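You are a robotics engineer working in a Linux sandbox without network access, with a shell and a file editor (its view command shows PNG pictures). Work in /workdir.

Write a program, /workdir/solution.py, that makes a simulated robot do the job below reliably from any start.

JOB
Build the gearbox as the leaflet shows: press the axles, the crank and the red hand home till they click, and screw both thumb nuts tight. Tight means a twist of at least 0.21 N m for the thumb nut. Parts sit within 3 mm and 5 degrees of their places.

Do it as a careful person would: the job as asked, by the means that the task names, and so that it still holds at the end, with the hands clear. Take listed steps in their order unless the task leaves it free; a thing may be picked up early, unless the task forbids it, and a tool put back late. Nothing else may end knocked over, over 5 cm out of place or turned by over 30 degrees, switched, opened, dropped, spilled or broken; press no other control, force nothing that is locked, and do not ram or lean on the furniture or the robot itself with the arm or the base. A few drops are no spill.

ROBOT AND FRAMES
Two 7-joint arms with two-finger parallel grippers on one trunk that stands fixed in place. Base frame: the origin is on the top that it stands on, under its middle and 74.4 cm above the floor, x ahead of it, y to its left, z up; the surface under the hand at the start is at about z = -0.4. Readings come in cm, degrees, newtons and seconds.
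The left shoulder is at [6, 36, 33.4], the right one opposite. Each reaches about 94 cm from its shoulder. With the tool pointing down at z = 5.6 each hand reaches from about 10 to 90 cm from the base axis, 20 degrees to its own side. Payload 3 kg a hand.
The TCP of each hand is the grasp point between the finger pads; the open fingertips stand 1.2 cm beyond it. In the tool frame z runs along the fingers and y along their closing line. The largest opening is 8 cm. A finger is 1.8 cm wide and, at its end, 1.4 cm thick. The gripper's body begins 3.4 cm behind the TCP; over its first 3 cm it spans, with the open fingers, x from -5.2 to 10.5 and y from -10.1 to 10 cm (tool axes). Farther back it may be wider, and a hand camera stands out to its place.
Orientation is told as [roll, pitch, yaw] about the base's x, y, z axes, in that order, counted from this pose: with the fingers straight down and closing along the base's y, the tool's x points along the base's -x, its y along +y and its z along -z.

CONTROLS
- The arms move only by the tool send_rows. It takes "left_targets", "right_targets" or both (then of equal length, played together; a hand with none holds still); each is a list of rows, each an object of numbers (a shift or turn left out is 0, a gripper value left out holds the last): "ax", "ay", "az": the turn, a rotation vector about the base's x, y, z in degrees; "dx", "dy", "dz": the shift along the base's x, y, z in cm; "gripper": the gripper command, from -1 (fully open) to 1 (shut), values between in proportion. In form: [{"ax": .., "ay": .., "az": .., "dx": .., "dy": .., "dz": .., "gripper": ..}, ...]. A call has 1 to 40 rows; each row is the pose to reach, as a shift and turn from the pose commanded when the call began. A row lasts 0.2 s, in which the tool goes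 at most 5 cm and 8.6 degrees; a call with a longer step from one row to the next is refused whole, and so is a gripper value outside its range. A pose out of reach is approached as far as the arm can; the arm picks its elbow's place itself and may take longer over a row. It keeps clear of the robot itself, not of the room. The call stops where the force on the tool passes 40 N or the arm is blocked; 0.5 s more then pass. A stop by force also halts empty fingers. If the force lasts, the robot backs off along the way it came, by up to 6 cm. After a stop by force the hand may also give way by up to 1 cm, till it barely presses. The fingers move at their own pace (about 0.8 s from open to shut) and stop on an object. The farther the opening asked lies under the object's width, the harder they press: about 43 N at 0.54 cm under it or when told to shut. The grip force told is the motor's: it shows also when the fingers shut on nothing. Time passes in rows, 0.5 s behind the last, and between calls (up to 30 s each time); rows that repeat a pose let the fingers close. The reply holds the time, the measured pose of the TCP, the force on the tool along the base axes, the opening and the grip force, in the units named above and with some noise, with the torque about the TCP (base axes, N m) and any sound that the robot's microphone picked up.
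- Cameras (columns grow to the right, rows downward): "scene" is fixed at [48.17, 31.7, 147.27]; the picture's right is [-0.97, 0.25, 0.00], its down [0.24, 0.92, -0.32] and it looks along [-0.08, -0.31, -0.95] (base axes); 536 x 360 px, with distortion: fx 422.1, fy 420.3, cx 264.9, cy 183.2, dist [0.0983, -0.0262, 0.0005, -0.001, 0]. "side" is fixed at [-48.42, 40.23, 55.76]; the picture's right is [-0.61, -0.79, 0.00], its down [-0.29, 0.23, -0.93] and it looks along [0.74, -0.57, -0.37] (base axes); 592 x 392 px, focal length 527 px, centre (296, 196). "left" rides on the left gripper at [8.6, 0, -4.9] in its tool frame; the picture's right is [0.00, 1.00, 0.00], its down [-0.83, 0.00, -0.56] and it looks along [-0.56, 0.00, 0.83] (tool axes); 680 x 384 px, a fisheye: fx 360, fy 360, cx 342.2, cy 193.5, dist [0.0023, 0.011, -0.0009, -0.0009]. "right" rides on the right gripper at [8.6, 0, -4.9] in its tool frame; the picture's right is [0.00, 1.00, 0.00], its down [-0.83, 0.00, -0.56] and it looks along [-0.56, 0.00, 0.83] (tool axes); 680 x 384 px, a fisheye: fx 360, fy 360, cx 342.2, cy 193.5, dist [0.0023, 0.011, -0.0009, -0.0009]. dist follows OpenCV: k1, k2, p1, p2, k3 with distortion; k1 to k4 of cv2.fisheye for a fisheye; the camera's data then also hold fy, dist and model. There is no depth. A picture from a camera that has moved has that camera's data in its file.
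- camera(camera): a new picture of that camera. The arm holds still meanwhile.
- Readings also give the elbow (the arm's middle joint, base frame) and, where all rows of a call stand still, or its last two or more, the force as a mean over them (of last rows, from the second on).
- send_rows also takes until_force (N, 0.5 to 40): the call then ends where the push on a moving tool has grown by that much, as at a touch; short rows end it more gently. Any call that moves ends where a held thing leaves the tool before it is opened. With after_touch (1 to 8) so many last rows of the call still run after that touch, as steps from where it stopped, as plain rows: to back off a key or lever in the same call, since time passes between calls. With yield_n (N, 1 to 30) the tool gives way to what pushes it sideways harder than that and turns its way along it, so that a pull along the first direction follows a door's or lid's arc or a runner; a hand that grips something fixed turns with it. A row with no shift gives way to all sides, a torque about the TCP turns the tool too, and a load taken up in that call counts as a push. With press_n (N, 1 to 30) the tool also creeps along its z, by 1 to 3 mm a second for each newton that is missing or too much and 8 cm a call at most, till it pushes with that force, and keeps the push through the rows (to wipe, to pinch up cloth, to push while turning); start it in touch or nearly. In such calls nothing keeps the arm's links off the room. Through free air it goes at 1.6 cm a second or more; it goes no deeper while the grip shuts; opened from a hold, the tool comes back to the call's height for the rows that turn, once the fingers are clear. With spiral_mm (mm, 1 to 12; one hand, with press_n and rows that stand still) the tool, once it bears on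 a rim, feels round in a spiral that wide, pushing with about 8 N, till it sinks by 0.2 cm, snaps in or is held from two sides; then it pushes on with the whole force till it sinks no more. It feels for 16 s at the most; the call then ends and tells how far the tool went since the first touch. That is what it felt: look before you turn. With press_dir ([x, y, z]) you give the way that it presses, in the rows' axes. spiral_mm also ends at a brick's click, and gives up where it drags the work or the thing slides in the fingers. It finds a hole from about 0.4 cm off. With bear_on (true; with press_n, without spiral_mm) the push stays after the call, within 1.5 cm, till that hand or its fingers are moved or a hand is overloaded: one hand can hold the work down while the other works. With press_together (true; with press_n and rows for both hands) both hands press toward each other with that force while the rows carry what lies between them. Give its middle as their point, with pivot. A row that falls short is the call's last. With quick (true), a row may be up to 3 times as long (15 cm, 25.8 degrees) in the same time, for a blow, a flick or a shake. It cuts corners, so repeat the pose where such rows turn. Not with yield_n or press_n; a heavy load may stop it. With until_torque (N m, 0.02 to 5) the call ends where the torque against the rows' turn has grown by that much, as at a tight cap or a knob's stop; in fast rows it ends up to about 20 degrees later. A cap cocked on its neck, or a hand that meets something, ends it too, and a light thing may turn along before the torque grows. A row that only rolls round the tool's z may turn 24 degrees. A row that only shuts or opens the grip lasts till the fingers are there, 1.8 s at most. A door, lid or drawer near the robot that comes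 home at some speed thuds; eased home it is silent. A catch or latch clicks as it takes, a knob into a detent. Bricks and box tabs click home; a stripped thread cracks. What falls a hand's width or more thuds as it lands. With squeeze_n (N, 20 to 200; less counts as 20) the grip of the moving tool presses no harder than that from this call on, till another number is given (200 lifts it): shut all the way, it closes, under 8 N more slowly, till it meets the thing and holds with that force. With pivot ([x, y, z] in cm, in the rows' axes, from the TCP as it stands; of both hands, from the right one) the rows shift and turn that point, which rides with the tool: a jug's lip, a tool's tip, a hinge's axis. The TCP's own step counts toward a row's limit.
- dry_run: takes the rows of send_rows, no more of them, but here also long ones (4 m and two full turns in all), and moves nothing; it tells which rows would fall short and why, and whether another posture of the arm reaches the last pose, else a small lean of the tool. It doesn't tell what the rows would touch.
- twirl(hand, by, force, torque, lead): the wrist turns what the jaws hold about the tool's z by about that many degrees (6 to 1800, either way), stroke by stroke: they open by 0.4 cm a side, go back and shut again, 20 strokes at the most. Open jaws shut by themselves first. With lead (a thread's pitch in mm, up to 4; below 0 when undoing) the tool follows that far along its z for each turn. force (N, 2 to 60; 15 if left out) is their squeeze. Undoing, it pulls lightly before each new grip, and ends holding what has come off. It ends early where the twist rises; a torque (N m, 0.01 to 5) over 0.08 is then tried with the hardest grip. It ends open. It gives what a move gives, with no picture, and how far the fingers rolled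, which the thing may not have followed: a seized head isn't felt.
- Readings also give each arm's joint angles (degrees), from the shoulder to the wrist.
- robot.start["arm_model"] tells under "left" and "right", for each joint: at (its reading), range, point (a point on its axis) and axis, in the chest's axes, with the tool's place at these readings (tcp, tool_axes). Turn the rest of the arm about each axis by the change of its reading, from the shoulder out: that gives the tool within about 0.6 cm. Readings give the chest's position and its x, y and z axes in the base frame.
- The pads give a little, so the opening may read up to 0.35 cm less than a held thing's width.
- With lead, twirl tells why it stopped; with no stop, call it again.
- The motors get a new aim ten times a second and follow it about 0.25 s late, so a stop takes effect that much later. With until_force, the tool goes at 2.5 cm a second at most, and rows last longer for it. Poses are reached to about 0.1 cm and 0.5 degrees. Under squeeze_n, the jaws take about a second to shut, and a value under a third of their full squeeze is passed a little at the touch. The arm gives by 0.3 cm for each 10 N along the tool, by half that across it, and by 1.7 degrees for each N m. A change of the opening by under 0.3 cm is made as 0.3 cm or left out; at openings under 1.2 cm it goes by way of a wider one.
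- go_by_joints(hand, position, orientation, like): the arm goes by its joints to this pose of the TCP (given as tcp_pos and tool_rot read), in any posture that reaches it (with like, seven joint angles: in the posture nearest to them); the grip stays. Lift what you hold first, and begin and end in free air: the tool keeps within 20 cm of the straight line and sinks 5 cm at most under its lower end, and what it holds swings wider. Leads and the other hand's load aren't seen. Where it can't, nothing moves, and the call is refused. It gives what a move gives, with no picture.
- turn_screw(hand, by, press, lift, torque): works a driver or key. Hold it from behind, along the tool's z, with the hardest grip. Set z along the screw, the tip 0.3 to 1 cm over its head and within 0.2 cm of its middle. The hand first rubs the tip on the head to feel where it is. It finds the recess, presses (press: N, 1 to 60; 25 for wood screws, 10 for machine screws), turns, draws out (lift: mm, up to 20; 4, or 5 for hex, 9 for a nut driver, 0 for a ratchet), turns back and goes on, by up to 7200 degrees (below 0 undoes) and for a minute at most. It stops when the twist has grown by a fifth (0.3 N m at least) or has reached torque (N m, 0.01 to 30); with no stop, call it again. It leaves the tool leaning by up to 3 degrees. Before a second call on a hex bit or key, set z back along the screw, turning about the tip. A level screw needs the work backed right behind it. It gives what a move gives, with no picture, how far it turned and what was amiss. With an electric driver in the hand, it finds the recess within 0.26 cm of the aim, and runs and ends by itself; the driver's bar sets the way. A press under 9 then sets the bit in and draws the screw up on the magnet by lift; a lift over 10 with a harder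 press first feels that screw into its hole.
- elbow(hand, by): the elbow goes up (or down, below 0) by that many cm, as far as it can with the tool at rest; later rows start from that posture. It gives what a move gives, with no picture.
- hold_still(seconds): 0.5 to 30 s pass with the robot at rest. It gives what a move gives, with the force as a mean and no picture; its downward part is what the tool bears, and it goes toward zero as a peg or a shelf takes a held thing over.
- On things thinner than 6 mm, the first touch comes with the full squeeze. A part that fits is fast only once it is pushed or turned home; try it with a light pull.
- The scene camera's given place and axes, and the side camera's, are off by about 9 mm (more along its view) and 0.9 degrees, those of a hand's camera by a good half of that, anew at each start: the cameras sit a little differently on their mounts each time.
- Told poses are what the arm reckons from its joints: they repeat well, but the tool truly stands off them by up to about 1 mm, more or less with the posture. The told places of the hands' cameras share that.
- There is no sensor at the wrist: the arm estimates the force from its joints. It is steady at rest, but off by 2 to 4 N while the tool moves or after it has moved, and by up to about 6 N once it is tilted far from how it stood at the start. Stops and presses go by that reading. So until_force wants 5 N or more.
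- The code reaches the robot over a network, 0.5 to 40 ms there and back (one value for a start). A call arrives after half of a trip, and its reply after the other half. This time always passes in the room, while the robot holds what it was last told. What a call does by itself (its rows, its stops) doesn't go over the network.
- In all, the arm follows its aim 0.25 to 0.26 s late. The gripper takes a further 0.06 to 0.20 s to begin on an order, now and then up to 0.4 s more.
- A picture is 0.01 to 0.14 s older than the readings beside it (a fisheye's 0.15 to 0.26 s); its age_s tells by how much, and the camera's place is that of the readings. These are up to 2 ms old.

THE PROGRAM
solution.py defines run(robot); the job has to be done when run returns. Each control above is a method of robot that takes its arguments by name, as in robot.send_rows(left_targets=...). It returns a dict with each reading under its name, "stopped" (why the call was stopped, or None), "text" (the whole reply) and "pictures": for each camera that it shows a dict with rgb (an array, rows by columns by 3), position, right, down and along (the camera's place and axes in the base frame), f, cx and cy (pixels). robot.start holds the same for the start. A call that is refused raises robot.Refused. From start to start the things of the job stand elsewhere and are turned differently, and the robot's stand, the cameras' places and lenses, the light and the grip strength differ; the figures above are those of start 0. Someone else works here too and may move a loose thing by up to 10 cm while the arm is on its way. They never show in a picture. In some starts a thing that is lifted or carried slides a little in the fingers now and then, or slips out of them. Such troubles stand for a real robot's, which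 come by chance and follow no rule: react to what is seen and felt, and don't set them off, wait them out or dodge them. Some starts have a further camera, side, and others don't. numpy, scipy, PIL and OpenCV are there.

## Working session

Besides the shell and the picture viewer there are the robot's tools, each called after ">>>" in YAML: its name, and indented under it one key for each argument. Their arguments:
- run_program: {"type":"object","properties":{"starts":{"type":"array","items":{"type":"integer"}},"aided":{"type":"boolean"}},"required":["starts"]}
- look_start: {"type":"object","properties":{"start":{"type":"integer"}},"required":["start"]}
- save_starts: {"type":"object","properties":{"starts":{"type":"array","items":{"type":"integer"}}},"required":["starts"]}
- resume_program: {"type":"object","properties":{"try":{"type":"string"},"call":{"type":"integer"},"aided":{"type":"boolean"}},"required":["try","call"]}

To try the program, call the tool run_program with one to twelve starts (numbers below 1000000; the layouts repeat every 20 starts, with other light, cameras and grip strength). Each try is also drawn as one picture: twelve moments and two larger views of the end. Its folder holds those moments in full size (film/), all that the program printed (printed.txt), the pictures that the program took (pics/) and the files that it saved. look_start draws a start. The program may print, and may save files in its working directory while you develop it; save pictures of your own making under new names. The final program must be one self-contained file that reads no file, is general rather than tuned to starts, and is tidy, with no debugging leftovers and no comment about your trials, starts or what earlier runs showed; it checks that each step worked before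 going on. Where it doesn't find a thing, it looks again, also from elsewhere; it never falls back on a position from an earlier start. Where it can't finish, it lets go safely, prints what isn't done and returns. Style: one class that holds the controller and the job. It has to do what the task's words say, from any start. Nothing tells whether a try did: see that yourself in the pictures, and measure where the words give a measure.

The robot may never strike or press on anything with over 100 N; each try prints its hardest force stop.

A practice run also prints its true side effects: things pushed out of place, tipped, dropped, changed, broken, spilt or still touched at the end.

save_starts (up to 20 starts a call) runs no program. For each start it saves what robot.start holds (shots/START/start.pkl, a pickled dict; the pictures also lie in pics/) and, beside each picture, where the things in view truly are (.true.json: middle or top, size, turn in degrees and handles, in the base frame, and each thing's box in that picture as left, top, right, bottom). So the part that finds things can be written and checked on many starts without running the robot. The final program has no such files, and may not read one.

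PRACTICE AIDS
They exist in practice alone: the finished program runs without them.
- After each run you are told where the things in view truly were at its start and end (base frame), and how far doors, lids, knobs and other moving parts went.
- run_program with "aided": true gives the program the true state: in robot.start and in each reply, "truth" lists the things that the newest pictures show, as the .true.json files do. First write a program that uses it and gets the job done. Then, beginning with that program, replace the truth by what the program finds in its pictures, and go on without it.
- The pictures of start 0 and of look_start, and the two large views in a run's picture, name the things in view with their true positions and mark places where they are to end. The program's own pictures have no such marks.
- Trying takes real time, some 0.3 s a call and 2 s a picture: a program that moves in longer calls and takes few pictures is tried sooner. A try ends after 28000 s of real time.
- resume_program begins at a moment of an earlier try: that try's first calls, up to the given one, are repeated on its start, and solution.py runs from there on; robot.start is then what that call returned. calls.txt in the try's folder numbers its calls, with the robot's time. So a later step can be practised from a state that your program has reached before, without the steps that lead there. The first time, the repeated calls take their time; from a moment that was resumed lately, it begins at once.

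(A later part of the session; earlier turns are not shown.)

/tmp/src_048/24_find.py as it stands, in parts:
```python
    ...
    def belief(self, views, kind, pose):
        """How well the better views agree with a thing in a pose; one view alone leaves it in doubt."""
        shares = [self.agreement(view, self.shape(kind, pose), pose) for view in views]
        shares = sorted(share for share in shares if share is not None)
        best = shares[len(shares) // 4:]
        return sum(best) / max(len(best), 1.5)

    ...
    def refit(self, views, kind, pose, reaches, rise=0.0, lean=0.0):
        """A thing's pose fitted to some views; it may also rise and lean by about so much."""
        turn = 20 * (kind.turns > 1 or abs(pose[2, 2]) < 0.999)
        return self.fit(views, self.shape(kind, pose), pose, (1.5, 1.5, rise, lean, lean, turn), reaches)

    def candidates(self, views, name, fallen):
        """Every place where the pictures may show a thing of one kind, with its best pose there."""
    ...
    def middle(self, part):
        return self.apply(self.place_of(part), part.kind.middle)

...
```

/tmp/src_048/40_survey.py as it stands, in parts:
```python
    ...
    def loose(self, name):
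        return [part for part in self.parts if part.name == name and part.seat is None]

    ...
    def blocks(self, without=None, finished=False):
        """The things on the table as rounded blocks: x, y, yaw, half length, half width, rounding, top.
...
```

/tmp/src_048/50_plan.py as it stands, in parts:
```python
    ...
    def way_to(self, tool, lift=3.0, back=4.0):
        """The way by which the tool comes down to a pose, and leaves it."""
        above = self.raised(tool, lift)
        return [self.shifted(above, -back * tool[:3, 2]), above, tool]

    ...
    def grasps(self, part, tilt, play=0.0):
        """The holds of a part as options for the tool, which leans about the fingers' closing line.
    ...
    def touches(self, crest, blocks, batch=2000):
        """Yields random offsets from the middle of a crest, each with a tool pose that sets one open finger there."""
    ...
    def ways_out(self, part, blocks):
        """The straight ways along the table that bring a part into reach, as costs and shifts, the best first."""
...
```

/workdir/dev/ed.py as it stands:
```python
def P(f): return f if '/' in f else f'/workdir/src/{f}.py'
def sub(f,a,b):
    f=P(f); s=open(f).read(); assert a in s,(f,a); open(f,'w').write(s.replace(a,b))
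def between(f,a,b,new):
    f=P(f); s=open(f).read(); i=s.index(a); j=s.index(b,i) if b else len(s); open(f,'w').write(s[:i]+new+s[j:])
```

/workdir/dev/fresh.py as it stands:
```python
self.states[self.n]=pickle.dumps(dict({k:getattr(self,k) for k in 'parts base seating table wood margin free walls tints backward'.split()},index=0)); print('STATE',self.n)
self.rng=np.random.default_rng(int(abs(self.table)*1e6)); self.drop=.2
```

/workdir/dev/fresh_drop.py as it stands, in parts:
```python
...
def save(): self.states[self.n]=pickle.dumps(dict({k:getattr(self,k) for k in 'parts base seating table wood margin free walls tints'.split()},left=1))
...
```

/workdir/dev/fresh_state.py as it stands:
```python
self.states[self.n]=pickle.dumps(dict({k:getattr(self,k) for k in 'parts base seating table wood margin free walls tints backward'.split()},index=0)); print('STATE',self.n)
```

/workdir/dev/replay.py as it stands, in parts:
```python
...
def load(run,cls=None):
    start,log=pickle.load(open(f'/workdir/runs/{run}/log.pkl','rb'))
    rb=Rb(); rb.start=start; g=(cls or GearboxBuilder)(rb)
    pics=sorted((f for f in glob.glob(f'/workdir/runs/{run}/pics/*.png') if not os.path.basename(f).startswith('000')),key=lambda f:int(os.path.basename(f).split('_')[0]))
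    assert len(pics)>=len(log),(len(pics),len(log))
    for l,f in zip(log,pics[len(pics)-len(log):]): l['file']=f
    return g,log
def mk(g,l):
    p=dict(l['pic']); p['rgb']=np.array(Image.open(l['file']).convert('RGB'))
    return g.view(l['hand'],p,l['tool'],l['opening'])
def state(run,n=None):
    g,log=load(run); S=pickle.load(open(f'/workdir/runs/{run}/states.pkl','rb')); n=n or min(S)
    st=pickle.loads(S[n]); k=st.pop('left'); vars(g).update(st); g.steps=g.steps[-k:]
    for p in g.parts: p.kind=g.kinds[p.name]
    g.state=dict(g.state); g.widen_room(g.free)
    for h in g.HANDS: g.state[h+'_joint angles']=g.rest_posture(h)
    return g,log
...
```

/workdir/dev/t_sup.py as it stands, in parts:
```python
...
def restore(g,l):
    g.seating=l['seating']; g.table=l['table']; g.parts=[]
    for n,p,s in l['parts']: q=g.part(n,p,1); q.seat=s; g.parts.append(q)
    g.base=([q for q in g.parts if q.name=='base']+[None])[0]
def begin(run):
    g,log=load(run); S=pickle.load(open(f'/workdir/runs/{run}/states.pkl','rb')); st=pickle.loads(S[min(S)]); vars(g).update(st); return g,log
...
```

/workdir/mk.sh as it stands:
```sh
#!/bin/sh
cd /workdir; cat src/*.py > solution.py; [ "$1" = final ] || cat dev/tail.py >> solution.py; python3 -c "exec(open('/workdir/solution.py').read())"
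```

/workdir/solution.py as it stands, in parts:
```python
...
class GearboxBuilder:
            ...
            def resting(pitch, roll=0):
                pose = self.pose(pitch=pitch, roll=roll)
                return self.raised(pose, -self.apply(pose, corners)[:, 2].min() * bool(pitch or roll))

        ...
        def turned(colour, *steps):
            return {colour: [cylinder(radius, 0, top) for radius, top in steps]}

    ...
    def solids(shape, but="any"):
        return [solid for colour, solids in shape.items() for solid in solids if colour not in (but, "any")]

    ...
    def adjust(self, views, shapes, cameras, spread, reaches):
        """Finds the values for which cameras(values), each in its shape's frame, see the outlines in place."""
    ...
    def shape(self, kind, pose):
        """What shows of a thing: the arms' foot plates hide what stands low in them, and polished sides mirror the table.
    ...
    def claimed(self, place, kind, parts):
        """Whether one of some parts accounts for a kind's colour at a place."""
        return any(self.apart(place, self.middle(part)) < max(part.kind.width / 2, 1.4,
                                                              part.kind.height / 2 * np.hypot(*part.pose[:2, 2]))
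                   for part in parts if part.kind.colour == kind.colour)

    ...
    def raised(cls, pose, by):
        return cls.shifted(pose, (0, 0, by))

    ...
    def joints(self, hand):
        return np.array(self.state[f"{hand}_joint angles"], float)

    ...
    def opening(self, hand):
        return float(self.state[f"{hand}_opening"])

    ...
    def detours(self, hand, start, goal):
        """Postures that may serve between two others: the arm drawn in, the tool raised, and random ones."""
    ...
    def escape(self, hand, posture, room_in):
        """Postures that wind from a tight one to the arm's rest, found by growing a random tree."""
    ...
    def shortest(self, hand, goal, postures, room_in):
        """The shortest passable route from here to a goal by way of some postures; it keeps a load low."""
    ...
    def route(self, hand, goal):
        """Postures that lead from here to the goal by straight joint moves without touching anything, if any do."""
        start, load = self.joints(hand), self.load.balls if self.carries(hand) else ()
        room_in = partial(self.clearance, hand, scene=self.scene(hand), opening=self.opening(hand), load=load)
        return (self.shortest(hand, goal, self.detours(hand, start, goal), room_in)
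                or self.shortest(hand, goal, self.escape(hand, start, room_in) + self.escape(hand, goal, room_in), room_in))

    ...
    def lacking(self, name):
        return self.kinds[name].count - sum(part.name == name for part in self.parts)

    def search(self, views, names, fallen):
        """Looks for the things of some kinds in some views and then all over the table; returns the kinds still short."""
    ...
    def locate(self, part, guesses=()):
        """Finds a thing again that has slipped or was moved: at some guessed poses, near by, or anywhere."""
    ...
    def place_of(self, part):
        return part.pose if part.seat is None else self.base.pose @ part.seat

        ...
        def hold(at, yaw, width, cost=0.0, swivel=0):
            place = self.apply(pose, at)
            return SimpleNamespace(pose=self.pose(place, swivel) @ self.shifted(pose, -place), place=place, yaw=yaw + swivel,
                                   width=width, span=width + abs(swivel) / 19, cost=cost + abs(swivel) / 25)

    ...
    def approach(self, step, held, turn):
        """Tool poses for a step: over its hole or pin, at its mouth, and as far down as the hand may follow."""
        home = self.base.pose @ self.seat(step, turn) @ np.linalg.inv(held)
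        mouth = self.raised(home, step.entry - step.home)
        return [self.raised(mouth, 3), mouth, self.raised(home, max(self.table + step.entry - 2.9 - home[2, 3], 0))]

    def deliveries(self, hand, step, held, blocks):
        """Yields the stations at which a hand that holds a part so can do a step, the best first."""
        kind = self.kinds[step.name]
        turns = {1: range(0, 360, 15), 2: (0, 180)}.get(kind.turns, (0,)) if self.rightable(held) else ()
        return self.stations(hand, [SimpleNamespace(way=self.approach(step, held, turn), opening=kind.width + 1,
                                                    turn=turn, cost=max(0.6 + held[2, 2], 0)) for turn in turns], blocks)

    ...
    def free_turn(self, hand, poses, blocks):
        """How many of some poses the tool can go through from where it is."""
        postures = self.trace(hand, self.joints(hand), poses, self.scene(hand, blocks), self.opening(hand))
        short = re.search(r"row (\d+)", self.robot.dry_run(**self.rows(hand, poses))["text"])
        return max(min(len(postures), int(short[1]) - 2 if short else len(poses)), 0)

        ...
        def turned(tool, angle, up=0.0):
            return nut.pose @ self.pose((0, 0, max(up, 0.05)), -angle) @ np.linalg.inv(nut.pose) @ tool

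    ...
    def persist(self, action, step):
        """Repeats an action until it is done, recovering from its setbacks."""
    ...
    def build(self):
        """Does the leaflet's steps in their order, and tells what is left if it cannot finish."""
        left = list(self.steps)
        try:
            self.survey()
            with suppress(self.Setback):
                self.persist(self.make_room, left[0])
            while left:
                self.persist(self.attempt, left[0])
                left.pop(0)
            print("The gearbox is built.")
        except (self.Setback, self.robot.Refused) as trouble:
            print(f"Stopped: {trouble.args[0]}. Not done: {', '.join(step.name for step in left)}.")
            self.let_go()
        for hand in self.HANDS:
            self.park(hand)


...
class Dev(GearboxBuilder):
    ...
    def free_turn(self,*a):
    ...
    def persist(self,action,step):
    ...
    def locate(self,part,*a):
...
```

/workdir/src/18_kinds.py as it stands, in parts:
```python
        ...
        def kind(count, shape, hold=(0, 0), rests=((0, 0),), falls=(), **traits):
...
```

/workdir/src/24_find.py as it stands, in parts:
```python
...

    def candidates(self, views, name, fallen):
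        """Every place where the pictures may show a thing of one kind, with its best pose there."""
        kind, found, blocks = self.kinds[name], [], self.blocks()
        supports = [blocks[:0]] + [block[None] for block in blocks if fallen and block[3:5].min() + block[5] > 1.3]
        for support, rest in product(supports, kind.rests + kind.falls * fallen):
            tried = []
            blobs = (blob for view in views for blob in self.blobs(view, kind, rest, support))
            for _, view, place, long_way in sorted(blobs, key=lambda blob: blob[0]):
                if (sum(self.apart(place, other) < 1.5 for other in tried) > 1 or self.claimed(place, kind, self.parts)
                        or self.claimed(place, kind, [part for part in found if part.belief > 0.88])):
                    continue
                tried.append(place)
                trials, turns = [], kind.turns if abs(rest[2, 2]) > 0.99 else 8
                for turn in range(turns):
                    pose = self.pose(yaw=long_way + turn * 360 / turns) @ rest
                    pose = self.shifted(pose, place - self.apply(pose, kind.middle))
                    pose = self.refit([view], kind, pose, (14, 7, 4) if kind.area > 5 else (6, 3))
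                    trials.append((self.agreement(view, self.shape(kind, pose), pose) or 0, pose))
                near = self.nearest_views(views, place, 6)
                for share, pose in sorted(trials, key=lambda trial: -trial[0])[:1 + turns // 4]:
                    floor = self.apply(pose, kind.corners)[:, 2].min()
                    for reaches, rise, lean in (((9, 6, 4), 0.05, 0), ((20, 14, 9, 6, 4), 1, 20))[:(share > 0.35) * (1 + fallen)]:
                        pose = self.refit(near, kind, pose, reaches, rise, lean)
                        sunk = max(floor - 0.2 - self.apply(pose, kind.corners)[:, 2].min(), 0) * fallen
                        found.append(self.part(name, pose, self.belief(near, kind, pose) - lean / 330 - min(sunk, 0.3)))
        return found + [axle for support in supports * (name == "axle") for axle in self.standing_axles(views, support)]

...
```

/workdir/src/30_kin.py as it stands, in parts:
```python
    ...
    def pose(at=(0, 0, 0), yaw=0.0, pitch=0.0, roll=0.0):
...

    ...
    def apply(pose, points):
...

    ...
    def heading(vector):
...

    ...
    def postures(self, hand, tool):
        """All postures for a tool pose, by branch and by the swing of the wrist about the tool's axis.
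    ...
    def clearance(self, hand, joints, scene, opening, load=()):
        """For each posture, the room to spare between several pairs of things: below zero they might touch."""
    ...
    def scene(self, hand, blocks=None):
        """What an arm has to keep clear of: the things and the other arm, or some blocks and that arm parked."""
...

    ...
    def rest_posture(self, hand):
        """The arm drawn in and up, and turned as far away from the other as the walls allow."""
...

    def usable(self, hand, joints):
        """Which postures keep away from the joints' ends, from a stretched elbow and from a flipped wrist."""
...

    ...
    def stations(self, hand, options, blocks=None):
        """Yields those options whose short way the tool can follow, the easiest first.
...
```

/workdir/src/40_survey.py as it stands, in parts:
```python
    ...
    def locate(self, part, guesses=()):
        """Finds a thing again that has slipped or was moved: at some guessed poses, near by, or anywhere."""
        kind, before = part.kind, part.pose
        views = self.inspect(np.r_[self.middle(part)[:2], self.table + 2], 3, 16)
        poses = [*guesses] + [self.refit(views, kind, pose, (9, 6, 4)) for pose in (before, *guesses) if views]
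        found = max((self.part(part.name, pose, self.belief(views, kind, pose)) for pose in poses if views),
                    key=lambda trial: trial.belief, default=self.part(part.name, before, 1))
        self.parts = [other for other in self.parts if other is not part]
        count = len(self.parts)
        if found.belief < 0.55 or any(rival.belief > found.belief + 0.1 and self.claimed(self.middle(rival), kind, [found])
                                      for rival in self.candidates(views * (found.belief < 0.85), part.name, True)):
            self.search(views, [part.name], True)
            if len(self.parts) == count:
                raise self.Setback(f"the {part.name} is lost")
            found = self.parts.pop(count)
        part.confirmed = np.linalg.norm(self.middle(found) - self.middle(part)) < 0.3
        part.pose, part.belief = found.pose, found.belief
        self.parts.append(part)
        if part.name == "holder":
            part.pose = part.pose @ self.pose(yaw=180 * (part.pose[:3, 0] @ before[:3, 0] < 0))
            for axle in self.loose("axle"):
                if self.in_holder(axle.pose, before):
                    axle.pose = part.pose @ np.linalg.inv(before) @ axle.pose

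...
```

```bash
cd /workdir/dev && cat > t_x.py <<'EOF'
from replay import *
g,log=load('050_start51'); S=pickle.load(open('/workdir/runs/050_start51/states.pkl','rb')); st=pickle.loads(S[149]); st.pop('index'); vars(g).update(st)
for p in g.parts: p.kind=g.kinds[p.name]
g.state=dict(g.state)
for h in g.HANDS: g.state[h+'_joint angles']=g.rest_posture(h)
part=min(g.loose('short collar'),key=lambda p:p.pose[0,3]); B=g.blocks(part); part.kind.skews=range(-90,90,3)
for hand in g.HANDS:
  sc=g.scene(hand,B)
  for tilt in (-41,-32,32,41,50,56,62,68):
    R=[]
    for o in g.grasps(part,tilt,.7):
        J,_=g.postures(hand,o.way[-1]); J=J[g.usable(hand,J)]
        if len(J):
            c=g.clearance(hand,J,sc,o.opening); k=c.min(1).argmax(); R.append((c[k].min(),round(g.heading(o.way[-1][:3,2])),o.way[-1][:3,3].round(1),c[k].round(1),J[k].round()))
    if R: print(hand,tilt,*max(R,key=lambda r:r[0])[1:])
corners=g.apply(part.pose,part.kind.corners); T=list(islice(g.touches(corners[corners[:,2]>corners[:,2].max()-.2],B),400)); print(len(T))
W=g.ways_out(part,B); print([(round(c,1),s[-1][:2].round().tolist()) for c,s in W])
for hand in g.HANDS: print(hand,len(list(g.stations(hand,[SimpleNamespace(way=[t],opening=8,cost=0) for _,t in T],B))),len(list(g.stations(hand,[SimpleNamespace(way=g.way_to(t,.5,1.5),opening=8,cost=0) for _,t in T],B))))
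g,log=load('051_start51')
for l in log[:40]:
    if l['by'].startswith('pick'): print(l['n'],[(t['centre'],t.get('tilt'),t.get('yaw')) for t in l['truth'] if t['name']=='steel axle' and t['centre'][0]<40])
L=[l for l in log if l['by'].startswith('pick')]; i=[k for k,l in enumerate(log) if l is L[0]][0]
M=Image.new('RGB',(1360,768))
for i,l in enumerate(log[i:i+4]): M.paste(Image.open(l['file']),(680*(i%2),384*(i//2)))
M.save('/workdir/v/a.png')
EOF
OMP_NUM_THREADS=1 python3 t_x.py; grep -n -A12 -m1 "pick axle" ../runs/051_start51/printed.txt | cut -c1-170
```

```text
left -32 -156 [13.3 28.1  1.6] [-6.  -0.4  5.7 -4.4 -0.6 47.2 39.5 19.8 19.7] [-47.  56.  60. 167. 109. -30. 111.]
left 32 -156 [13.3 28.1  1.6] [-6.   0.5  5.7 -4.4 -0.6 47.2 39.5 19.8 19.7] [-47.  56.  60. 167. 109. -30. -69.]
left 41 177 [13.4 28.1  1.6] [-4.  -0.3  3.9 -1.4 -2.5 44.4 19.8 17.  -0.6] [128.  59. -63. 170.  84.  87. -35.]
left 50 132 [13.6 27.6  1.5] [-3.  -0.9  1.4  0.1  8.  39.5 34.8 12.1 14.6] [-156.  -20. -162.  168.  -14.   44.   10.]
left 56 123 [13.3 27.8  1.9] [-1.4 -1.1 -0.5  0.8  4.5 39.  25.9 10.8  0.8] [156.  81. -58. 158.  69. 101. -57.]
right -32 132 [13.3 27.9  1.6] [-1.8 -1.1  0.2 43.1 20.5  0.5  2.5 13.4  4.5] [-147.  -61. -137.  112.  -41.    9.  -37.]
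right 32 177 [13.3 28.1  1.6] [-4.   0.5  5.2 44.8 23.  -3.3  1.2 16.7 14.2] [ 19.  94.  74.  93. -63.  63. 105.]
right 41 177 [13.4 28.1  1.6] [-4.  -0.3  3.9 45.1 23.6 -2.6  2.9 17.  15.8] [ 20.  91.  70.  92. -48.  58.  95.]
right 50 132 [13.6 27.6  1.5] [-3.  -0.9 -1.1 40.7 20.9 -1.1  6.6 12.1  5.5] [-158.  -73. -127.  117.  -15.   -1.  106.]
right 56 123 [13.3 27.8  1.9] [-1.4 -1.1 -0.8 39.7 20.1 -0.4  7.2 10.8  1.6] [ 21.  78.  52. 119. -23. -13. 115.]
21
[(np.float64(2.0), [2.0, -4.0]), (np.float64(2.0), [1.0, -5.0]), (np.float64(2.0), [5.0, -2.0]), (np.float64(2.0), [-0.0, -5.0]), (np.float64(2.1), [7.0, 1.0]), (np.float64(2.1), [5.0, -0.0]), (np.float64(2.1), [-2.0, -7.0]), (np.float64(2.2), [4.0, -3.0]), (np.float64(2.2), [2.0, -2.0]), (np.float64(2.2), [5.0, 1.0]), (np.float64(2.3), [-2.0, -5.0]), (np.float64(2.4), [-4.0, -6.0]), (np.float64(2.5), [10.0, 5.0]), (np.float64(2.8), [8.0, 13.0]), (np.float64(2.9), [6.0, 3.0]), (np.float64(2.9), [-19.0, -4.0]), (np.float64(3.0), [6.0, 9.0]), (np.float64(3.1), [-8.0, -13.0]), (np.float64(3.4), [-13.0, -7.0]), (np.float64(3.4), [-6.0, -9.0]), (np.float64(3.6), [11.0, 10.0]), (np.float64(3.6), [-8.0, -7.0]), (np.float64(3.6), [-11.0, -10.0]), (np.float64(3.7), [-10.0, -5.0]), (np.float64(3.7), [-5.0, -14.0]), (np.float64(3.7), [5.0, 5.0]), (np.float64(3.7), [8.0, 7.0]), (np.float64(4.0), [1.0, 19.0]), (np.float64(5.9), [5.0, 14.0])]
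left 3 1
right 2 1
199 [([32.1, 32.6, 4.0], 55, -82.0)]
235 [([32.3, 33.3, 2.3], 90, -30.0)]
259 [([31.7, 33.8, 2.3], 90, 150.0)]
284 [([31.7, 33.8, 2.3], 90, 151.0)]
309 [([30.9, 34.3, 2.3], 90, 151.0)]
331 []
355 [([30.8, 34.2, 2.3], 90, 153.0)]
23:  pick axle right [29.75 30.23  2.51] tilt 0 w 0.8 cost 2.67 [  38.   59.   45.   76.  -43.   63. -139.]
24-    #195 r send  [33.38 33.74 21.96] [   0.1   -0.1 -140.1] F [0.6 0.1 0.5] Tz -0.12 op 2.55 0.0  
25-    #196 r go_b  [33.76 33.07 23.32] [ -10.4   -4.6 -124.8] F [ 0.5  1.2 -0.1] Tz -0.03 op 2.55 0.1  
26-    #197 r go_b  [32.22 32.93 11.89] [   0.    -0.1 -131.9] F [1.1 0.  0. ] Tz 0.0 op 2.55 0.1  
27-    #199 look ([32.1, 32.6, 4.0], -82.0, 55, [1.4, 6.5])
28-  agree pick 0.62
29-    #200 r send {'until_force': 20} [31.44 32.66  7.9 ] [   0.     0.2 -130.6] F [ 1.5 -0.3  1.3] Tz 0.09 op 2.55 0.1  
30-    #201 r send {'until_force': 10} [31.46 32.64  4.93] [   0.     0.1 -130.6] F [0.7 0.5 1.5] Tz 0.01 op 2.55 0.1  
31-    #202 r send {'squeeze_n': 200} [31.47 32.64  4.92] [   0.     0.1 -130.6] F [0.7 0.7 1.2] Tz 0.01 op 0.0 20.5  
32-    #203 r send  [31.47 32.64  4.91] [   0.     0.1 -130.6] F [0.8 0.6 1.2] Tz 0.01 op 2.58 0.1  
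33-    #204 r send  [31.43 32.6   7.86] [   0.     0.1 -130.6] F [-0.2  1.6 -0.5] Tz -0.17 op 2.58 0.2  
34-    #205 r send  [31.46 32.66 11.97] [   0.     0.1 -130.6] F [-0.2  0.3  0.8] Tz -0.11 op 2.58 0.0  
35-Setback: the fingers missed the axle.
```

View /workdir/v/a.png

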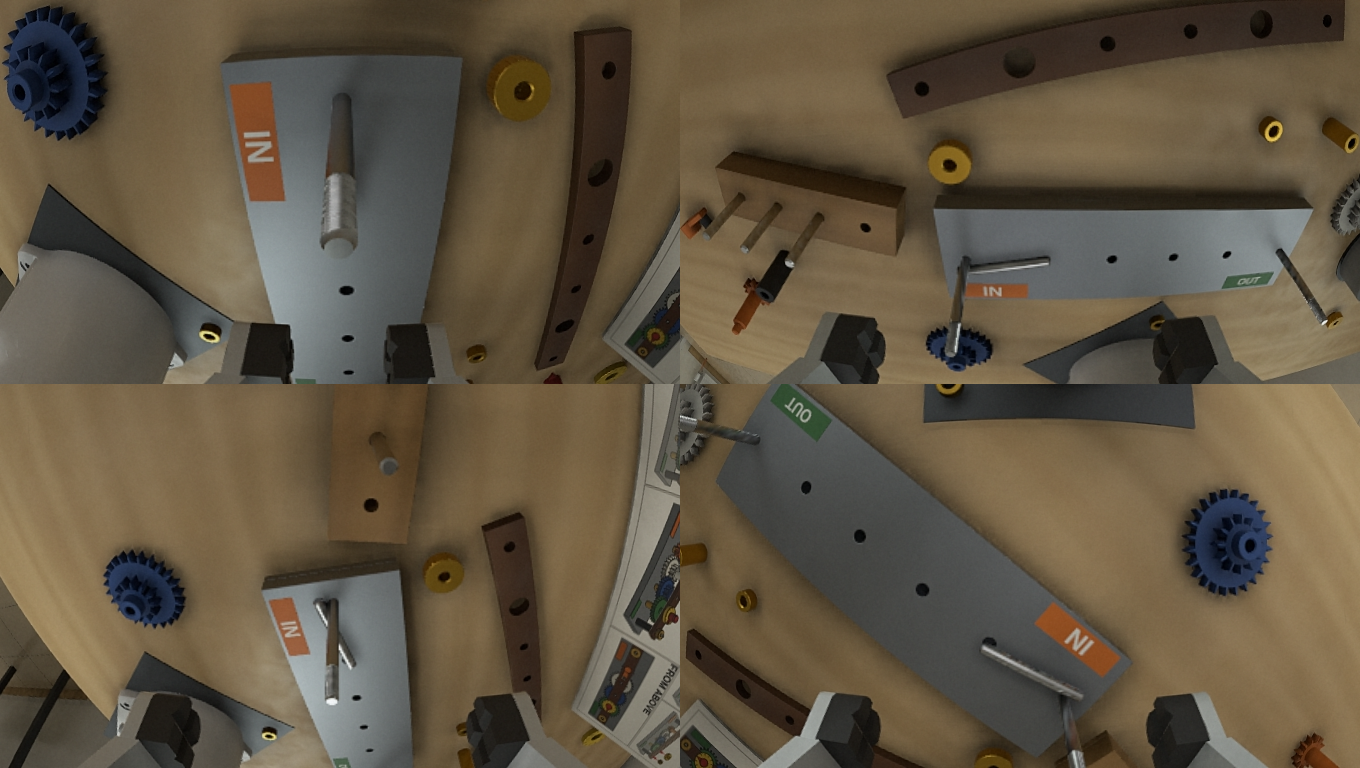

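```bash
cd /workdir/dev && cat > t_x.py <<'EOF'
from t_sup import *
g,log=begin('051_start51')
for p in g.parts: p.kind=g.kinds[p.name]
k=g.kinds['axle']
I=[i for i,l in enumerate(log) if l['by']=='inspect<locate' and log[i-1]['by']!='inspect<locate' and l['cur']=='axle']
for i in I[1:21:2]:
    L=[l for l in log[i:i+3] if l['by']=='inspect<locate']; restore(g,L[0]); V=[mk(g,l) for l in L]
    part=min(g.loose('axle'),key=lambda p:p.pose[0,3]); was=min([p for n,p,s in log[i-1]['parts'] if n=='axle'],key=lambda p:p[0,3])
    out=str(L[0]['n'])+str([t['centre'] for l in L for t in l['truth'] if t['name']=='steel axle' and t['centre'][0]<40][:1])
    for P in (part.pose,was):
      for rise in (0,.6):
        Q=g.refit(V,k,P,(9,6,4),rise); out+=f' | {g.apply(Q,k.middle).round(1)} {g.belief(V,k,Q):.2f}'
    g.parts=[p for p in g.parts if p is not part]
    C=sorted(g.candidates(V,'axle',True),key=lambda p:-p.belief)
    print(out,' || ',*[f'{g.middle(p).round(1)} {p.belief:.2f}' for p in C[:2]],flush=True)
EOF
OMP_NUM_THREADS=1 python3 t_x.py
```

```text
246[[31.7, 33.8, 2.3]] | [32.5 33.4  2.9] 0.26 | [32.4 33.5  2.6] 0.25 | [31.5 34.   2.9] 0.77 | [31.5 33.9  3. ] 0.76  ||  [31.5 33.9  3. ] 0.71 [31.5 33.9  3. ] 0.71
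295[[30.9, 34.3, 2.3]] | [31.5 35.1  2.9] 0.44 | [31.5 35.2  2.4] 0.63 | [30.9 34.4  2.9] 0.66 | [30.9 34.2  2.4] 0.70  ||  [31.5 35.6  2.4] 0.61 [31.5 35.6  2.4] 0.60
341[[30.8, 34.2, 2.3]] | [30.6 35.7  2.9] 0.38 | [30.5 35.7  2.5] 0.40 | [30.6 34.3  2.9] 0.69 | [30.6 34.3  2.8] 0.71  ||  [30.8 34.2  2.3] 0.66 [30.9 34.2  2.3] 0.65
392[] | [30.1 34.6  2.9] 0.70 | [30.2 34.5  2.4] 0.70 | [30.1 34.6  2.9] 0.70 | [30.2 34.6  2.4] 0.70  ||  [30.2 34.6  2.3] 0.68 [30.3 34.6  2.3] 0.68
439[] | [29.5 33.8  2.9] 0.30 | [29.5 33.6  2.9] 0.29 | [30.2 34.7  2.9] 0.71 | [30.1 34.5  2.6] 0.73  ||  [30.2 34.7  2.3] 0.68 [30.2 34.7  2.3] 0.67
496[] | [29.8 35.7  2.9] 0.30 | [29.8 35.7  2.7] 0.32 | [30.2 34.9  2.9] 0.70 | [30.2 34.9  2.5] 0.75  ||  [30.2 35.   2.4] 0.72 [30.2 35.   2.4] 0.72
549[[29.8, 34.9, 2.3]] | [28.1 35.7  2.9] 0.17 | [27.7 35.6  2.7] 0.16 | [30.1 35.6  2.9] 0.59 | [29.8 35.4  2.4] 0.73  ||  [17.  23.9  3.7] 0.54 [14.3 17.1  2.3] 0.51
597[[29.9, 34.8, 2.3]] | [29.9 35.   2.9] 0.69 | [29.9 34.8  2.4] 0.73 | [29.9 35.   2.9] 0.68 | [29.9 34.9  2.4] 0.73  ||  [29.9 34.9  2.3] 0.73 [29.9 34.9  2.3] 0.73
639[[29.7, 34.9, 2.3]] | [29.7 35.   2.9] 0.72 | [29.7 34.9  2.4] 0.72 | [29.7 35.   2.9] 0.72 | [29.7 34.9  2.4] 0.72  ||  [29.7 34.9  2.4] 0.71 [29.7 34.9  2.4] 0.71
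```

```bash
cd /workdir && cat > /tmp/e12.py <<'EOF'
import sys; sys.path.insert(0,'/workdir/dev')
from ed import *
between('24_find','''                    floor = self.apply(pose, kind.corners)[:, 2].min()
''','''        return found + [axle for support''','''                    found += self.refinements(near, name, pose, fallen) if share > 0.35 else []
''')
sub('24_find','''    def candidates(self, views, name, fallen):''','''    def refinements(self, views, name, pose, fallen):
        """Yields a thing fitted as it rests and, if it has fallen, also leaning; it is doubted where it sinks or hovers."""
        kind = self.kinds[name]
        floor = self.apply(pose, kind.corners)[:, 2].min()
        for reaches, rise, lean in (((9, 6, 4), 0.05, 0), ((20, 14, 9, 6, 4), 1, 20))[:1 + fallen]:
            pose = self.refit(views, kind, pose, reaches, rise, lean)
            gap = (self.apply(pose, kind.corners)[:, 2].min() - floor) * fallen
            doubt = lean / 330 + np.interp(gap, (-0.5, -0.2, 0.2, 0.5), (0.3, 0, 0, 0.1))
            yield self.part(name, pose, self.belief(views, kind, pose) - doubt)

    def candidates(self, views, name, fallen):''')
sub('40_survey','''        poses = [*guesses] + [self.refit(views, kind, pose, (9, 6, 4)) for pose in (before, *guesses) if views]
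''','''        poses = [*guesses] + [self.refit(views, kind, pose, (9, 6, 4), 0.6 * (abs(pose[2, 2]) < 0.2 and pose[2, 3] > 2))
                              for pose in (before, *guesses) if views]
''')
EOF
python3 /tmp/e12.py && ./mk.sh && cd dev && sed -i 's/I\[1:21:2\]/I[0:4]/; s/log\[i:i+3\] if l\[.by.\]==.inspect<locate./log[i:i+3] if l["by"][:7]=="inspect"/' t_x.py && OMP_NUM_THREADS=1 python3 t_x.py
```

```text
210[] | [32.  33.3  4.3] 0.33 | [31.5 32.6  3.5] 0.42 | [32.4 33.1  4.3] 0.36 | [32.2 33.   3.9] 0.38  ||  [32.2 33.4  2.3] 0.59 [32.2 33.4  2.3] 0.58
246[[31.7, 33.8, 2.3]] | [32.5 33.4  2.9] 0.26 | [32.4 33.5  2.6] 0.25 | [31.5 34.   2.9] 0.77 | [31.5 33.9  3. ] 0.76  ||  [31.3 33.3  2.4] 0.71 [31.3 33.3  2.4] 0.70
271[[31.7, 33.8, 2.3]] | [30.9 35.4  2.9] 0.25 | [30.8 35.   2.4] 0.29 | [31.5 33.9  2.9] 0.75 | [31.5 33.7  2.6] 0.80  ||  [16.1 23.   3.7] 0.58 [14.6 17.9  2.3] 0.52
295[[30.9, 34.3, 2.3]] | [31.5 35.1  2.9] 0.44 | [31.5 35.2  2.4] 0.63 | [30.9 34.4  2.9] 0.66 | [30.9 34.2  2.4] 0.70  ||  [31.5 35.6  2.4] 0.61 [31.5 35.6  2.4] 0.60
```

```bash
cd /workdir && cp dev/fresh_state.py dev/fresh.py && cat > /tmp/e13.py <<'EOF'
import sys; sys.path.insert(0,'/workdir/dev')
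from ed import *
sub('60_handle','''                self.persist(self.attempt, left[0])
                left.pop(0)
''','''                self.persist(self.attempt, left[0])
                print(f"The {left.pop(0).name} {'has clicked home' if self.clicked else 'is in place'}.")
''')
EOF
python3 /tmp/e13.py && ./mk.sh final && wc solution.py && awk 'length>120{c++} length>124{print FILENAME": "FNR": "length} END{print c" over 120"}' solution.py && python3 - <<'EOF'
import re,ast
s=open('/workdir/solution.py').read()
t=ast.parse(s); c=[n for n in t.body if isinstance(n,ast.ClassDef)][0]
names=[n.name for n in c.body if isinstance(n,ast.FunctionDef)]+[x.id for n in c.body if isinstance(n,ast.Assign) for x in ast.walk(n.targets[0]) if isinstance(x,ast.Name)]
print([n for n in names if not re.search(r'(self|cls)\.'+n+r'\b',s)], len(names), [n for n in set(names) if names.count(n)>1])
for f in c.body:
    if isinstance(f,ast.FunctionDef):
        st={x.id for x in ast.walk(f) if isinstance(x,ast.Name) and isinstance(x.ctx,ast.Store)}|{a.arg for a in f.args.args}; ld={x.id for x in ast.walk(f) if isinstance(x,ast.Name) and isinstance(x.ctx,ast.Load)}
        if st-ld-{'_'}: print(f.name,st-ld)
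EOF
ls runs/043_start101
```

```text
  1839  12728 110549 solution.py
solution.py: 162: 140
solution.py: 1015: 126
solution.py: 1286: 125
solution.py: 1346: 126
solution.py: 1442: 130
solution.py: 1704: 128
solution.py: 1766: 128
29 over 120
['__init__', 'build'] 186 ['COLOURS']
in_sight {'self'}
balls {'self'}
calls.txt
film
film.png
log.pkl
pics
printed.txt
solution.py
states.pkl
```

```bash
cd /workdir && awk 'length>120{print FILENAME":"FNR":"length": "$0}' src/*.py | sed 's/src\///'
```

```text
18_kinds.py:18:140:                 height=corners[:, 2].max(), top=corners[np.hypot(*corners.T[:2]) < 2.5, 2].max(initial=0), length=np.ptp(cue, axis=0).max(),
18_kinds.py:19:122:                 rests=[resting(*angles) for angles in rests], falls=[resting(*np.atleast_1d(angles)) for angles in falls],
24_find.py:4:122:         """What shows of a thing: the arms' foot plates hide what stands low in them, and polished sides mirror the table.
24_find.py:9:121:         if any((np.abs(pose[:3, 3] - shoulder + (3, 0, 0))[:2] < (13, 10)).all() for shoulder in self.shoulder.values()):
24_find.py:19:124:             shape[colour] = shape.get(colour, []) + [self.apply(part.seat, solid) for solid in self.solids(part.kind.shape)]
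24_find.py:123:124:         """Yields a thing fitted as it rests and, if it has fallen, also leaning; it is doubted where it sinks or hovers."""
24_find.py:156:121:         """Yields the likeliest axles that stand free on the table or on a square block; all near views have to agree."""
30_kin.py:250:121:             rated += [(cost[order[rank]], option, joints[order[rank]]) for rank in (0, 1, 4, 7, 12) if rank < len(order)]
30_kin.py:333:124:                 or self.shortest(hand, goal, self.escape(hand, start, room_in) + self.escape(hand, goal, room_in), room_in))
30_kin.py:399:126:                 self.call("go_by_joints", hand=hand, position=path[-1].tolist(), orientation=turn.tolist(), like=end.tolist())
40_survey.py:54:121:         values = self.adjust(fingers + over_base, [self.TIPS] * len(views) + [self.kinds["base"].shape] * len(over_base),
40_survey.py:81:124:                     if part.name in names and self.lacking(part.name) and part.belief > (least if close else 0.75 + fallen):
40_survey.py:96:122:         """Looks for the things of some kinds in some views and then all over the table; returns the kinds still short."""
40_survey.py:157:123:         if found.belief < 0.55 or any(rival.belief > found.belief + 0.1 and self.claimed(self.middle(rival), kind, [found])
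40_survey.py:185:122:         things = [(part.kind, self.place_of(part)) for part in self.parts if all(part is not other for other in left_out)]
50_plan.py:12:125:             return SimpleNamespace(pose=self.pose(place, swivel) @ self.shifted(pose, -place), place=place, yaw=yaw + swivel,
50_plan.py:60:121:                                       sags=np.linalg.norm(held[:3, 3]) > 8, cost=hold.cost + (tilt / 36) ** 2 + 2 * back)
50_plan.py:72:126:         return (pickup for tilt, hand in product(self.TILTS, self.HANDS) for pickup in self.pickups(hand, part, tilt, blocks))
50_plan.py:143:121:                                                     turn=turn, cost=max(0.6 + held[2, 2], 0)) for turn in turns], blocks)
50_plan.py:156:122:         cost = np.linalg.norm(spots - part.pose[:3, 3], axis=1) - 8 * np.minimum(room, 6) + 5 * np.maximum(strain - 16, 0)
50_plan.py:168:130:         leans = {pitch: np.degrees(np.arccos((self.pose(pitch=pitch) @ self.DOWN @ held)[2, 2].clip(-1, 1))) for pitch in pitches}
50_plan.py:172:121:         for costs, hand, tilt in (standing, taker.hand, taker.tilt), (lying, taker.hand, -20), (lying, pickup.hand, -20):
50_plan.py:198:121:                     for delivery in islice(self.deliveries(hand, step, grasp.held, blocks), int(grasp.cost < best.cost)):
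60_handle.py:6:124:         points = np.vstack([corners[::max(len(corners) // 24, 1)], *(corners[:8] * (part, 1, 1) for part in (1, 0.6, 0.2))])
60_handle.py:34:122:         self.load = SimpleNamespace(hand=hand, part=part, pickup=pickup, held=held, balls=balls, width=self.opening(hand))
60_handle.py:106:121:             way, self.load = [self.aim[hand], self.raised(self.aim[hand], self.table + 1.3 - self.aim[hand][2, 3])], None
60_handle.py:198:123:             option.way = [self.raised(option.way[-1], 4)] + [turned(option.way[-1], angle) for angle in (0, 20, 0, -20, 0)]
60_handle.py:205:128:         first, last = (sign * 8 * self.free_turn(hand, [turned(tool, sign * angle, high) for angle in range(8, 121, 8)], blocks)
60_handle.py:267:128:                 self.locate(thing, thing.taken_at + [self.raised(seat, up) for up in np.arange(0, step.entry - step.home, 0.4)])
```

```bash
cd /workdir && cp solution.py /tmp/before_fmt.py && cat > /tmp/e14.py <<'EOF'
import sys; sys.path.insert(0,'/workdir/dev')
from ed import *
def brk(f,before,after,indent): sub(f,before+' '+after,before+'\n'+' '*indent+after)
brk('18_kinds','.max(initial=0),','length=np.ptp',16)
sub('18_kinds','''length=np.ptp(cue, axis=0).max(),
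                rests=[resting(*angles) for angles in rests], falls''','''length=np.ptp(cue, axis=0).max(), rests=[resting(*angles) for angles in rests],
                falls''')
sub('24_find',"the arms' foot plates hide what stands low in them, and polished sides mirror the table.","the arms' foot plates may hide its foot, and polished sides mirror the table.")
brk('24_find','< (13, 10)).all()','for shoulder in self.shoulder.values()):',15)
sub('24_find','''            shape[colour] = shape.get(colour, []) + [self.apply(part.seat, solid) for solid in self.solids(part.kind.shape)]''','''            shape.setdefault(colour, []).extend(self.apply(part.seat, solid) for solid in self.solids(part.kind.shape))''')
sub('24_find','Yields a thing fitted as it rests and, if it has fallen, also leaning; it is doubted where it sinks or hovers.','Yields a thing fitted as it rests and, if fallen, also leaning; it is doubted where it sinks or hovers.')
sub('24_find','on a square block; all near views have to agree.','on a square block; all near views must agree.')
brk('30_kin','option, joints[order[rank]])','for rank in (0, 1, 4',22)
sub('30_kin','''        return (self.shortest(hand, goal, self.detours(hand, start, goal), room_in)
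                or self.shortest(hand, goal, self.escape(hand, start, room_in) + self.escape(hand, goal, room_in), room_in))''','''        return self.shortest(hand, goal, self.detours(hand, start, goal), room_in) or self.shortest(
            hand, goal, self.escape(hand, start, room_in) + self.escape(hand, goal, room_in), room_in)''')
brk('30_kin','orientation=turn.tolist(),','like=end',26)
sub('40_survey','''        values = self.adjust(fingers + over_base, [self.TIPS] * len(views) + [self.kinds["base"].shape] * len(over_base),
                             cameras, (0.5''','''        shapes = [self.TIPS] * len(views) + [self.kinds["base"].shape] * len(over_base)
        values = self.adjust(fingers + over_base, shapes, cameras,
                             (0.5''')
sub('40_survey','''                    if part.name in names and self.lacking(part.name) and part.belief > (least if close else 0.75 + fallen):''','''                    sure = part.belief > (least if close else 0.75 + fallen)
                    if sure and part.name in names and self.lacking(part.name):''')
sub('40_survey','Looks for the things of some kinds in some views and then all over the table; returns','Looks for things of some kinds in some views, then all over the table; returns')
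sub('40_survey','''        if found.belief < 0.55 or any(rival.belief > found.belief + 0.1 and self.claimed(self.middle(rival), kind, [found])
                                      for rival in''','''        if found.belief < 0.55 or any(
                rival.belief > found.belief + 0.1 and self.claimed(self.middle(rival), kind, [found])
                for rival in''')
brk('40_survey','self.place_of(part)) for part in self.parts','if all(part is not other',18)
sub('50_plan','''place=place, yaw=yaw + swivel,
                                   width=width, span=width + abs(swivel) / 19, cost=''','''place=place,
                                   yaw=yaw + swivel, width=width, span=width + abs(swivel) / 19,
                                   cost=''')
brk('50_plan','sags=np.linalg.norm(held[:3, 3]) > 8,','cost=hold.cost',38)
brk('50_plan','in product(self.TILTS, self.HANDS)','for pickup in self.pickups',16)
sub('50_plan','''        return self.stations(hand, [SimpleNamespace(way=self.approach(step, held, turn), opening=kind.width + 1,
                                                    turn=turn, cost=max(0.6 + held[2, 2], 0)) for turn in turns], blocks)''','''        options = [SimpleNamespace(way=self.approach(step, held, turn), opening=kind.width + 1, turn=turn,
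                                   cost=max(0.6 + held[2, 2], 0)) for turn in turns]
        return self.stations(hand, options, blocks)''')
sub('50_plan','''        cost = np.linalg.norm(spots - part.pose[:3, 3], axis=1) - 8 * np.minimum(room, 6) + 5 * np.maximum(strain - 16, 0)''','''        distance = np.linalg.norm(spots - part.pose[:3, 3], axis=1)
        cost = distance - 8 * np.minimum(room, 6) + 5 * np.maximum(strain - 16, 0)''')
brk('50_plan','[2, 2].clip(-1, 1)))','for pitch in pitches}',17)
sub('50_plan','''in (standing, taker.hand, taker.tilt), (lying, taker.hand, -20), (lying, pickup.hand, -20):''','''in ((standing, taker.hand, taker.tilt),
                                  (lying, taker.hand, -20), (lying, pickup.hand, -20)):''')
sub('50_plan','''                    for delivery in islice(self.deliveries(hand, step, grasp.held, blocks), int(grasp.cost < best.cost)):
                        if grasp.cost + 1.5 * delivery.cost < best.cost:
                            best =''','''                    delivery = grasp.cost < best.cost and next(self.deliveries(hand, step, grasp.held, blocks), None)
                    if delivery and grasp.cost + 1.5 * delivery.cost < best.cost:
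                        best =''')
sub('60_handle','''        points = np.vstack([corners[::max(len(corners) // 24, 1)], *(corners[:8] * (part, 1, 1) for part in (1, 0.6, 0.2))])''','''        inner = [corners[:8] * (share, 1, 1) for share in (1, 0.6, 0.2)]
        points = np.vstack([corners[::max(len(corners) // 24, 1)], *inner])''')
brk('60_handle','held=held, balls=balls,','width=self.opening(hand))',36)
sub('60_handle','''            way, self.load = [self.aim[hand], self.raised(self.aim[hand], self.table + 1.3 - self.aim[hand][2, 3])], None
''','''            here, self.load = self.aim[hand], None
            way = [here, self.raised(here, self.table + 1.3 - here[2, 3])]
''')
sub('60_handle','''            option.way = [self.raised(option.way[-1], 4)] + [turned(option.way[-1], angle) for angle in (0, 20, 0, -20, 0)]''','''            tool = option.way[-1]
            option.way = [self.raised(tool, 4)] + [turned(tool, angle) for angle in (0, 20, 0, -20, 0)]''')
sub('60_handle','''        first, last = (sign * 8 * self.free_turn(hand, [turned(tool, sign * angle, high) for angle in range(8, 121, 8)], blocks)
                       for sign in (-1, 1))''','''        first, last = (pace * self.free_turn(hand, [turned(tool, pace * row, high) for row in range(1, 16)], blocks)
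                       for pace in (-8, 8))''')
sub('60_handle','''                self.locate(thing, thing.taken_at + [self.raised(seat, up) for up in np.arange(0, step.entry - step.home, 0.4)])''','''                on_pin = [self.raised(seat, up) for up in np.arange(0, step.entry - step.home, 0.4)]
                self.locate(thing, thing.taken_at + on_pin)''')
EOF
python3 /tmp/e14.py && ./mk.sh && (cd dev; OMP_NUM_THREADS=1 timeout 400 python3 t_plan3.py 21 22) ; ./mk.sh final;  awk 'length>120{print FILENAME":"FNR":"length": "$0}' solution.py; cp -r src /tmp/src_052
```

```text
21 base [29.  3.] -94 time 33
   short collar right [ 19. -37.] tilt 50 c 2.2 d 0.4 1s
   tall collar right [ 16. -26.] tilt 50 c 2.1 d 0.4 1s
  relay  crank left [11. 26.] tilt -41 w 5.1 c 3.9 -> [42. 20.] up 1.0 c 0.2 1s
22 base [ 26. -21.] -109 time 39
   tall collar right [ 32. -53.] tilt 41 c 1.4 d 0.6 1s
  relay  white gear right [ 18. -53.] tilt 32 w 2.1 c 1.0 -> [32.  2.] up 1.0 c 0.1 2s
     feel green gear right tilt 41 c 1.8
     feel sleeve right tilt 50 c 2.3
   ring right [ 34. -44.] tilt 41 c 1.4 d 0.4 2s
     feel ring right tilt 41 c 1.8
     feel nut right tilt 50 c 2.2
     screw left tilt 20 c 2.4
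  relay  crank left [51. -7.] tilt 0 w 5.1 c 0.1 -> [48. -8.] up 0.0 c 3.1 2s
  relay  crank right [48. -8.] tilt -10 w 5.1 c 0.4 -> [48. -8.] up 1.0 c 0.8 3s
     feel red hand right tilt 41 c 1.8
```

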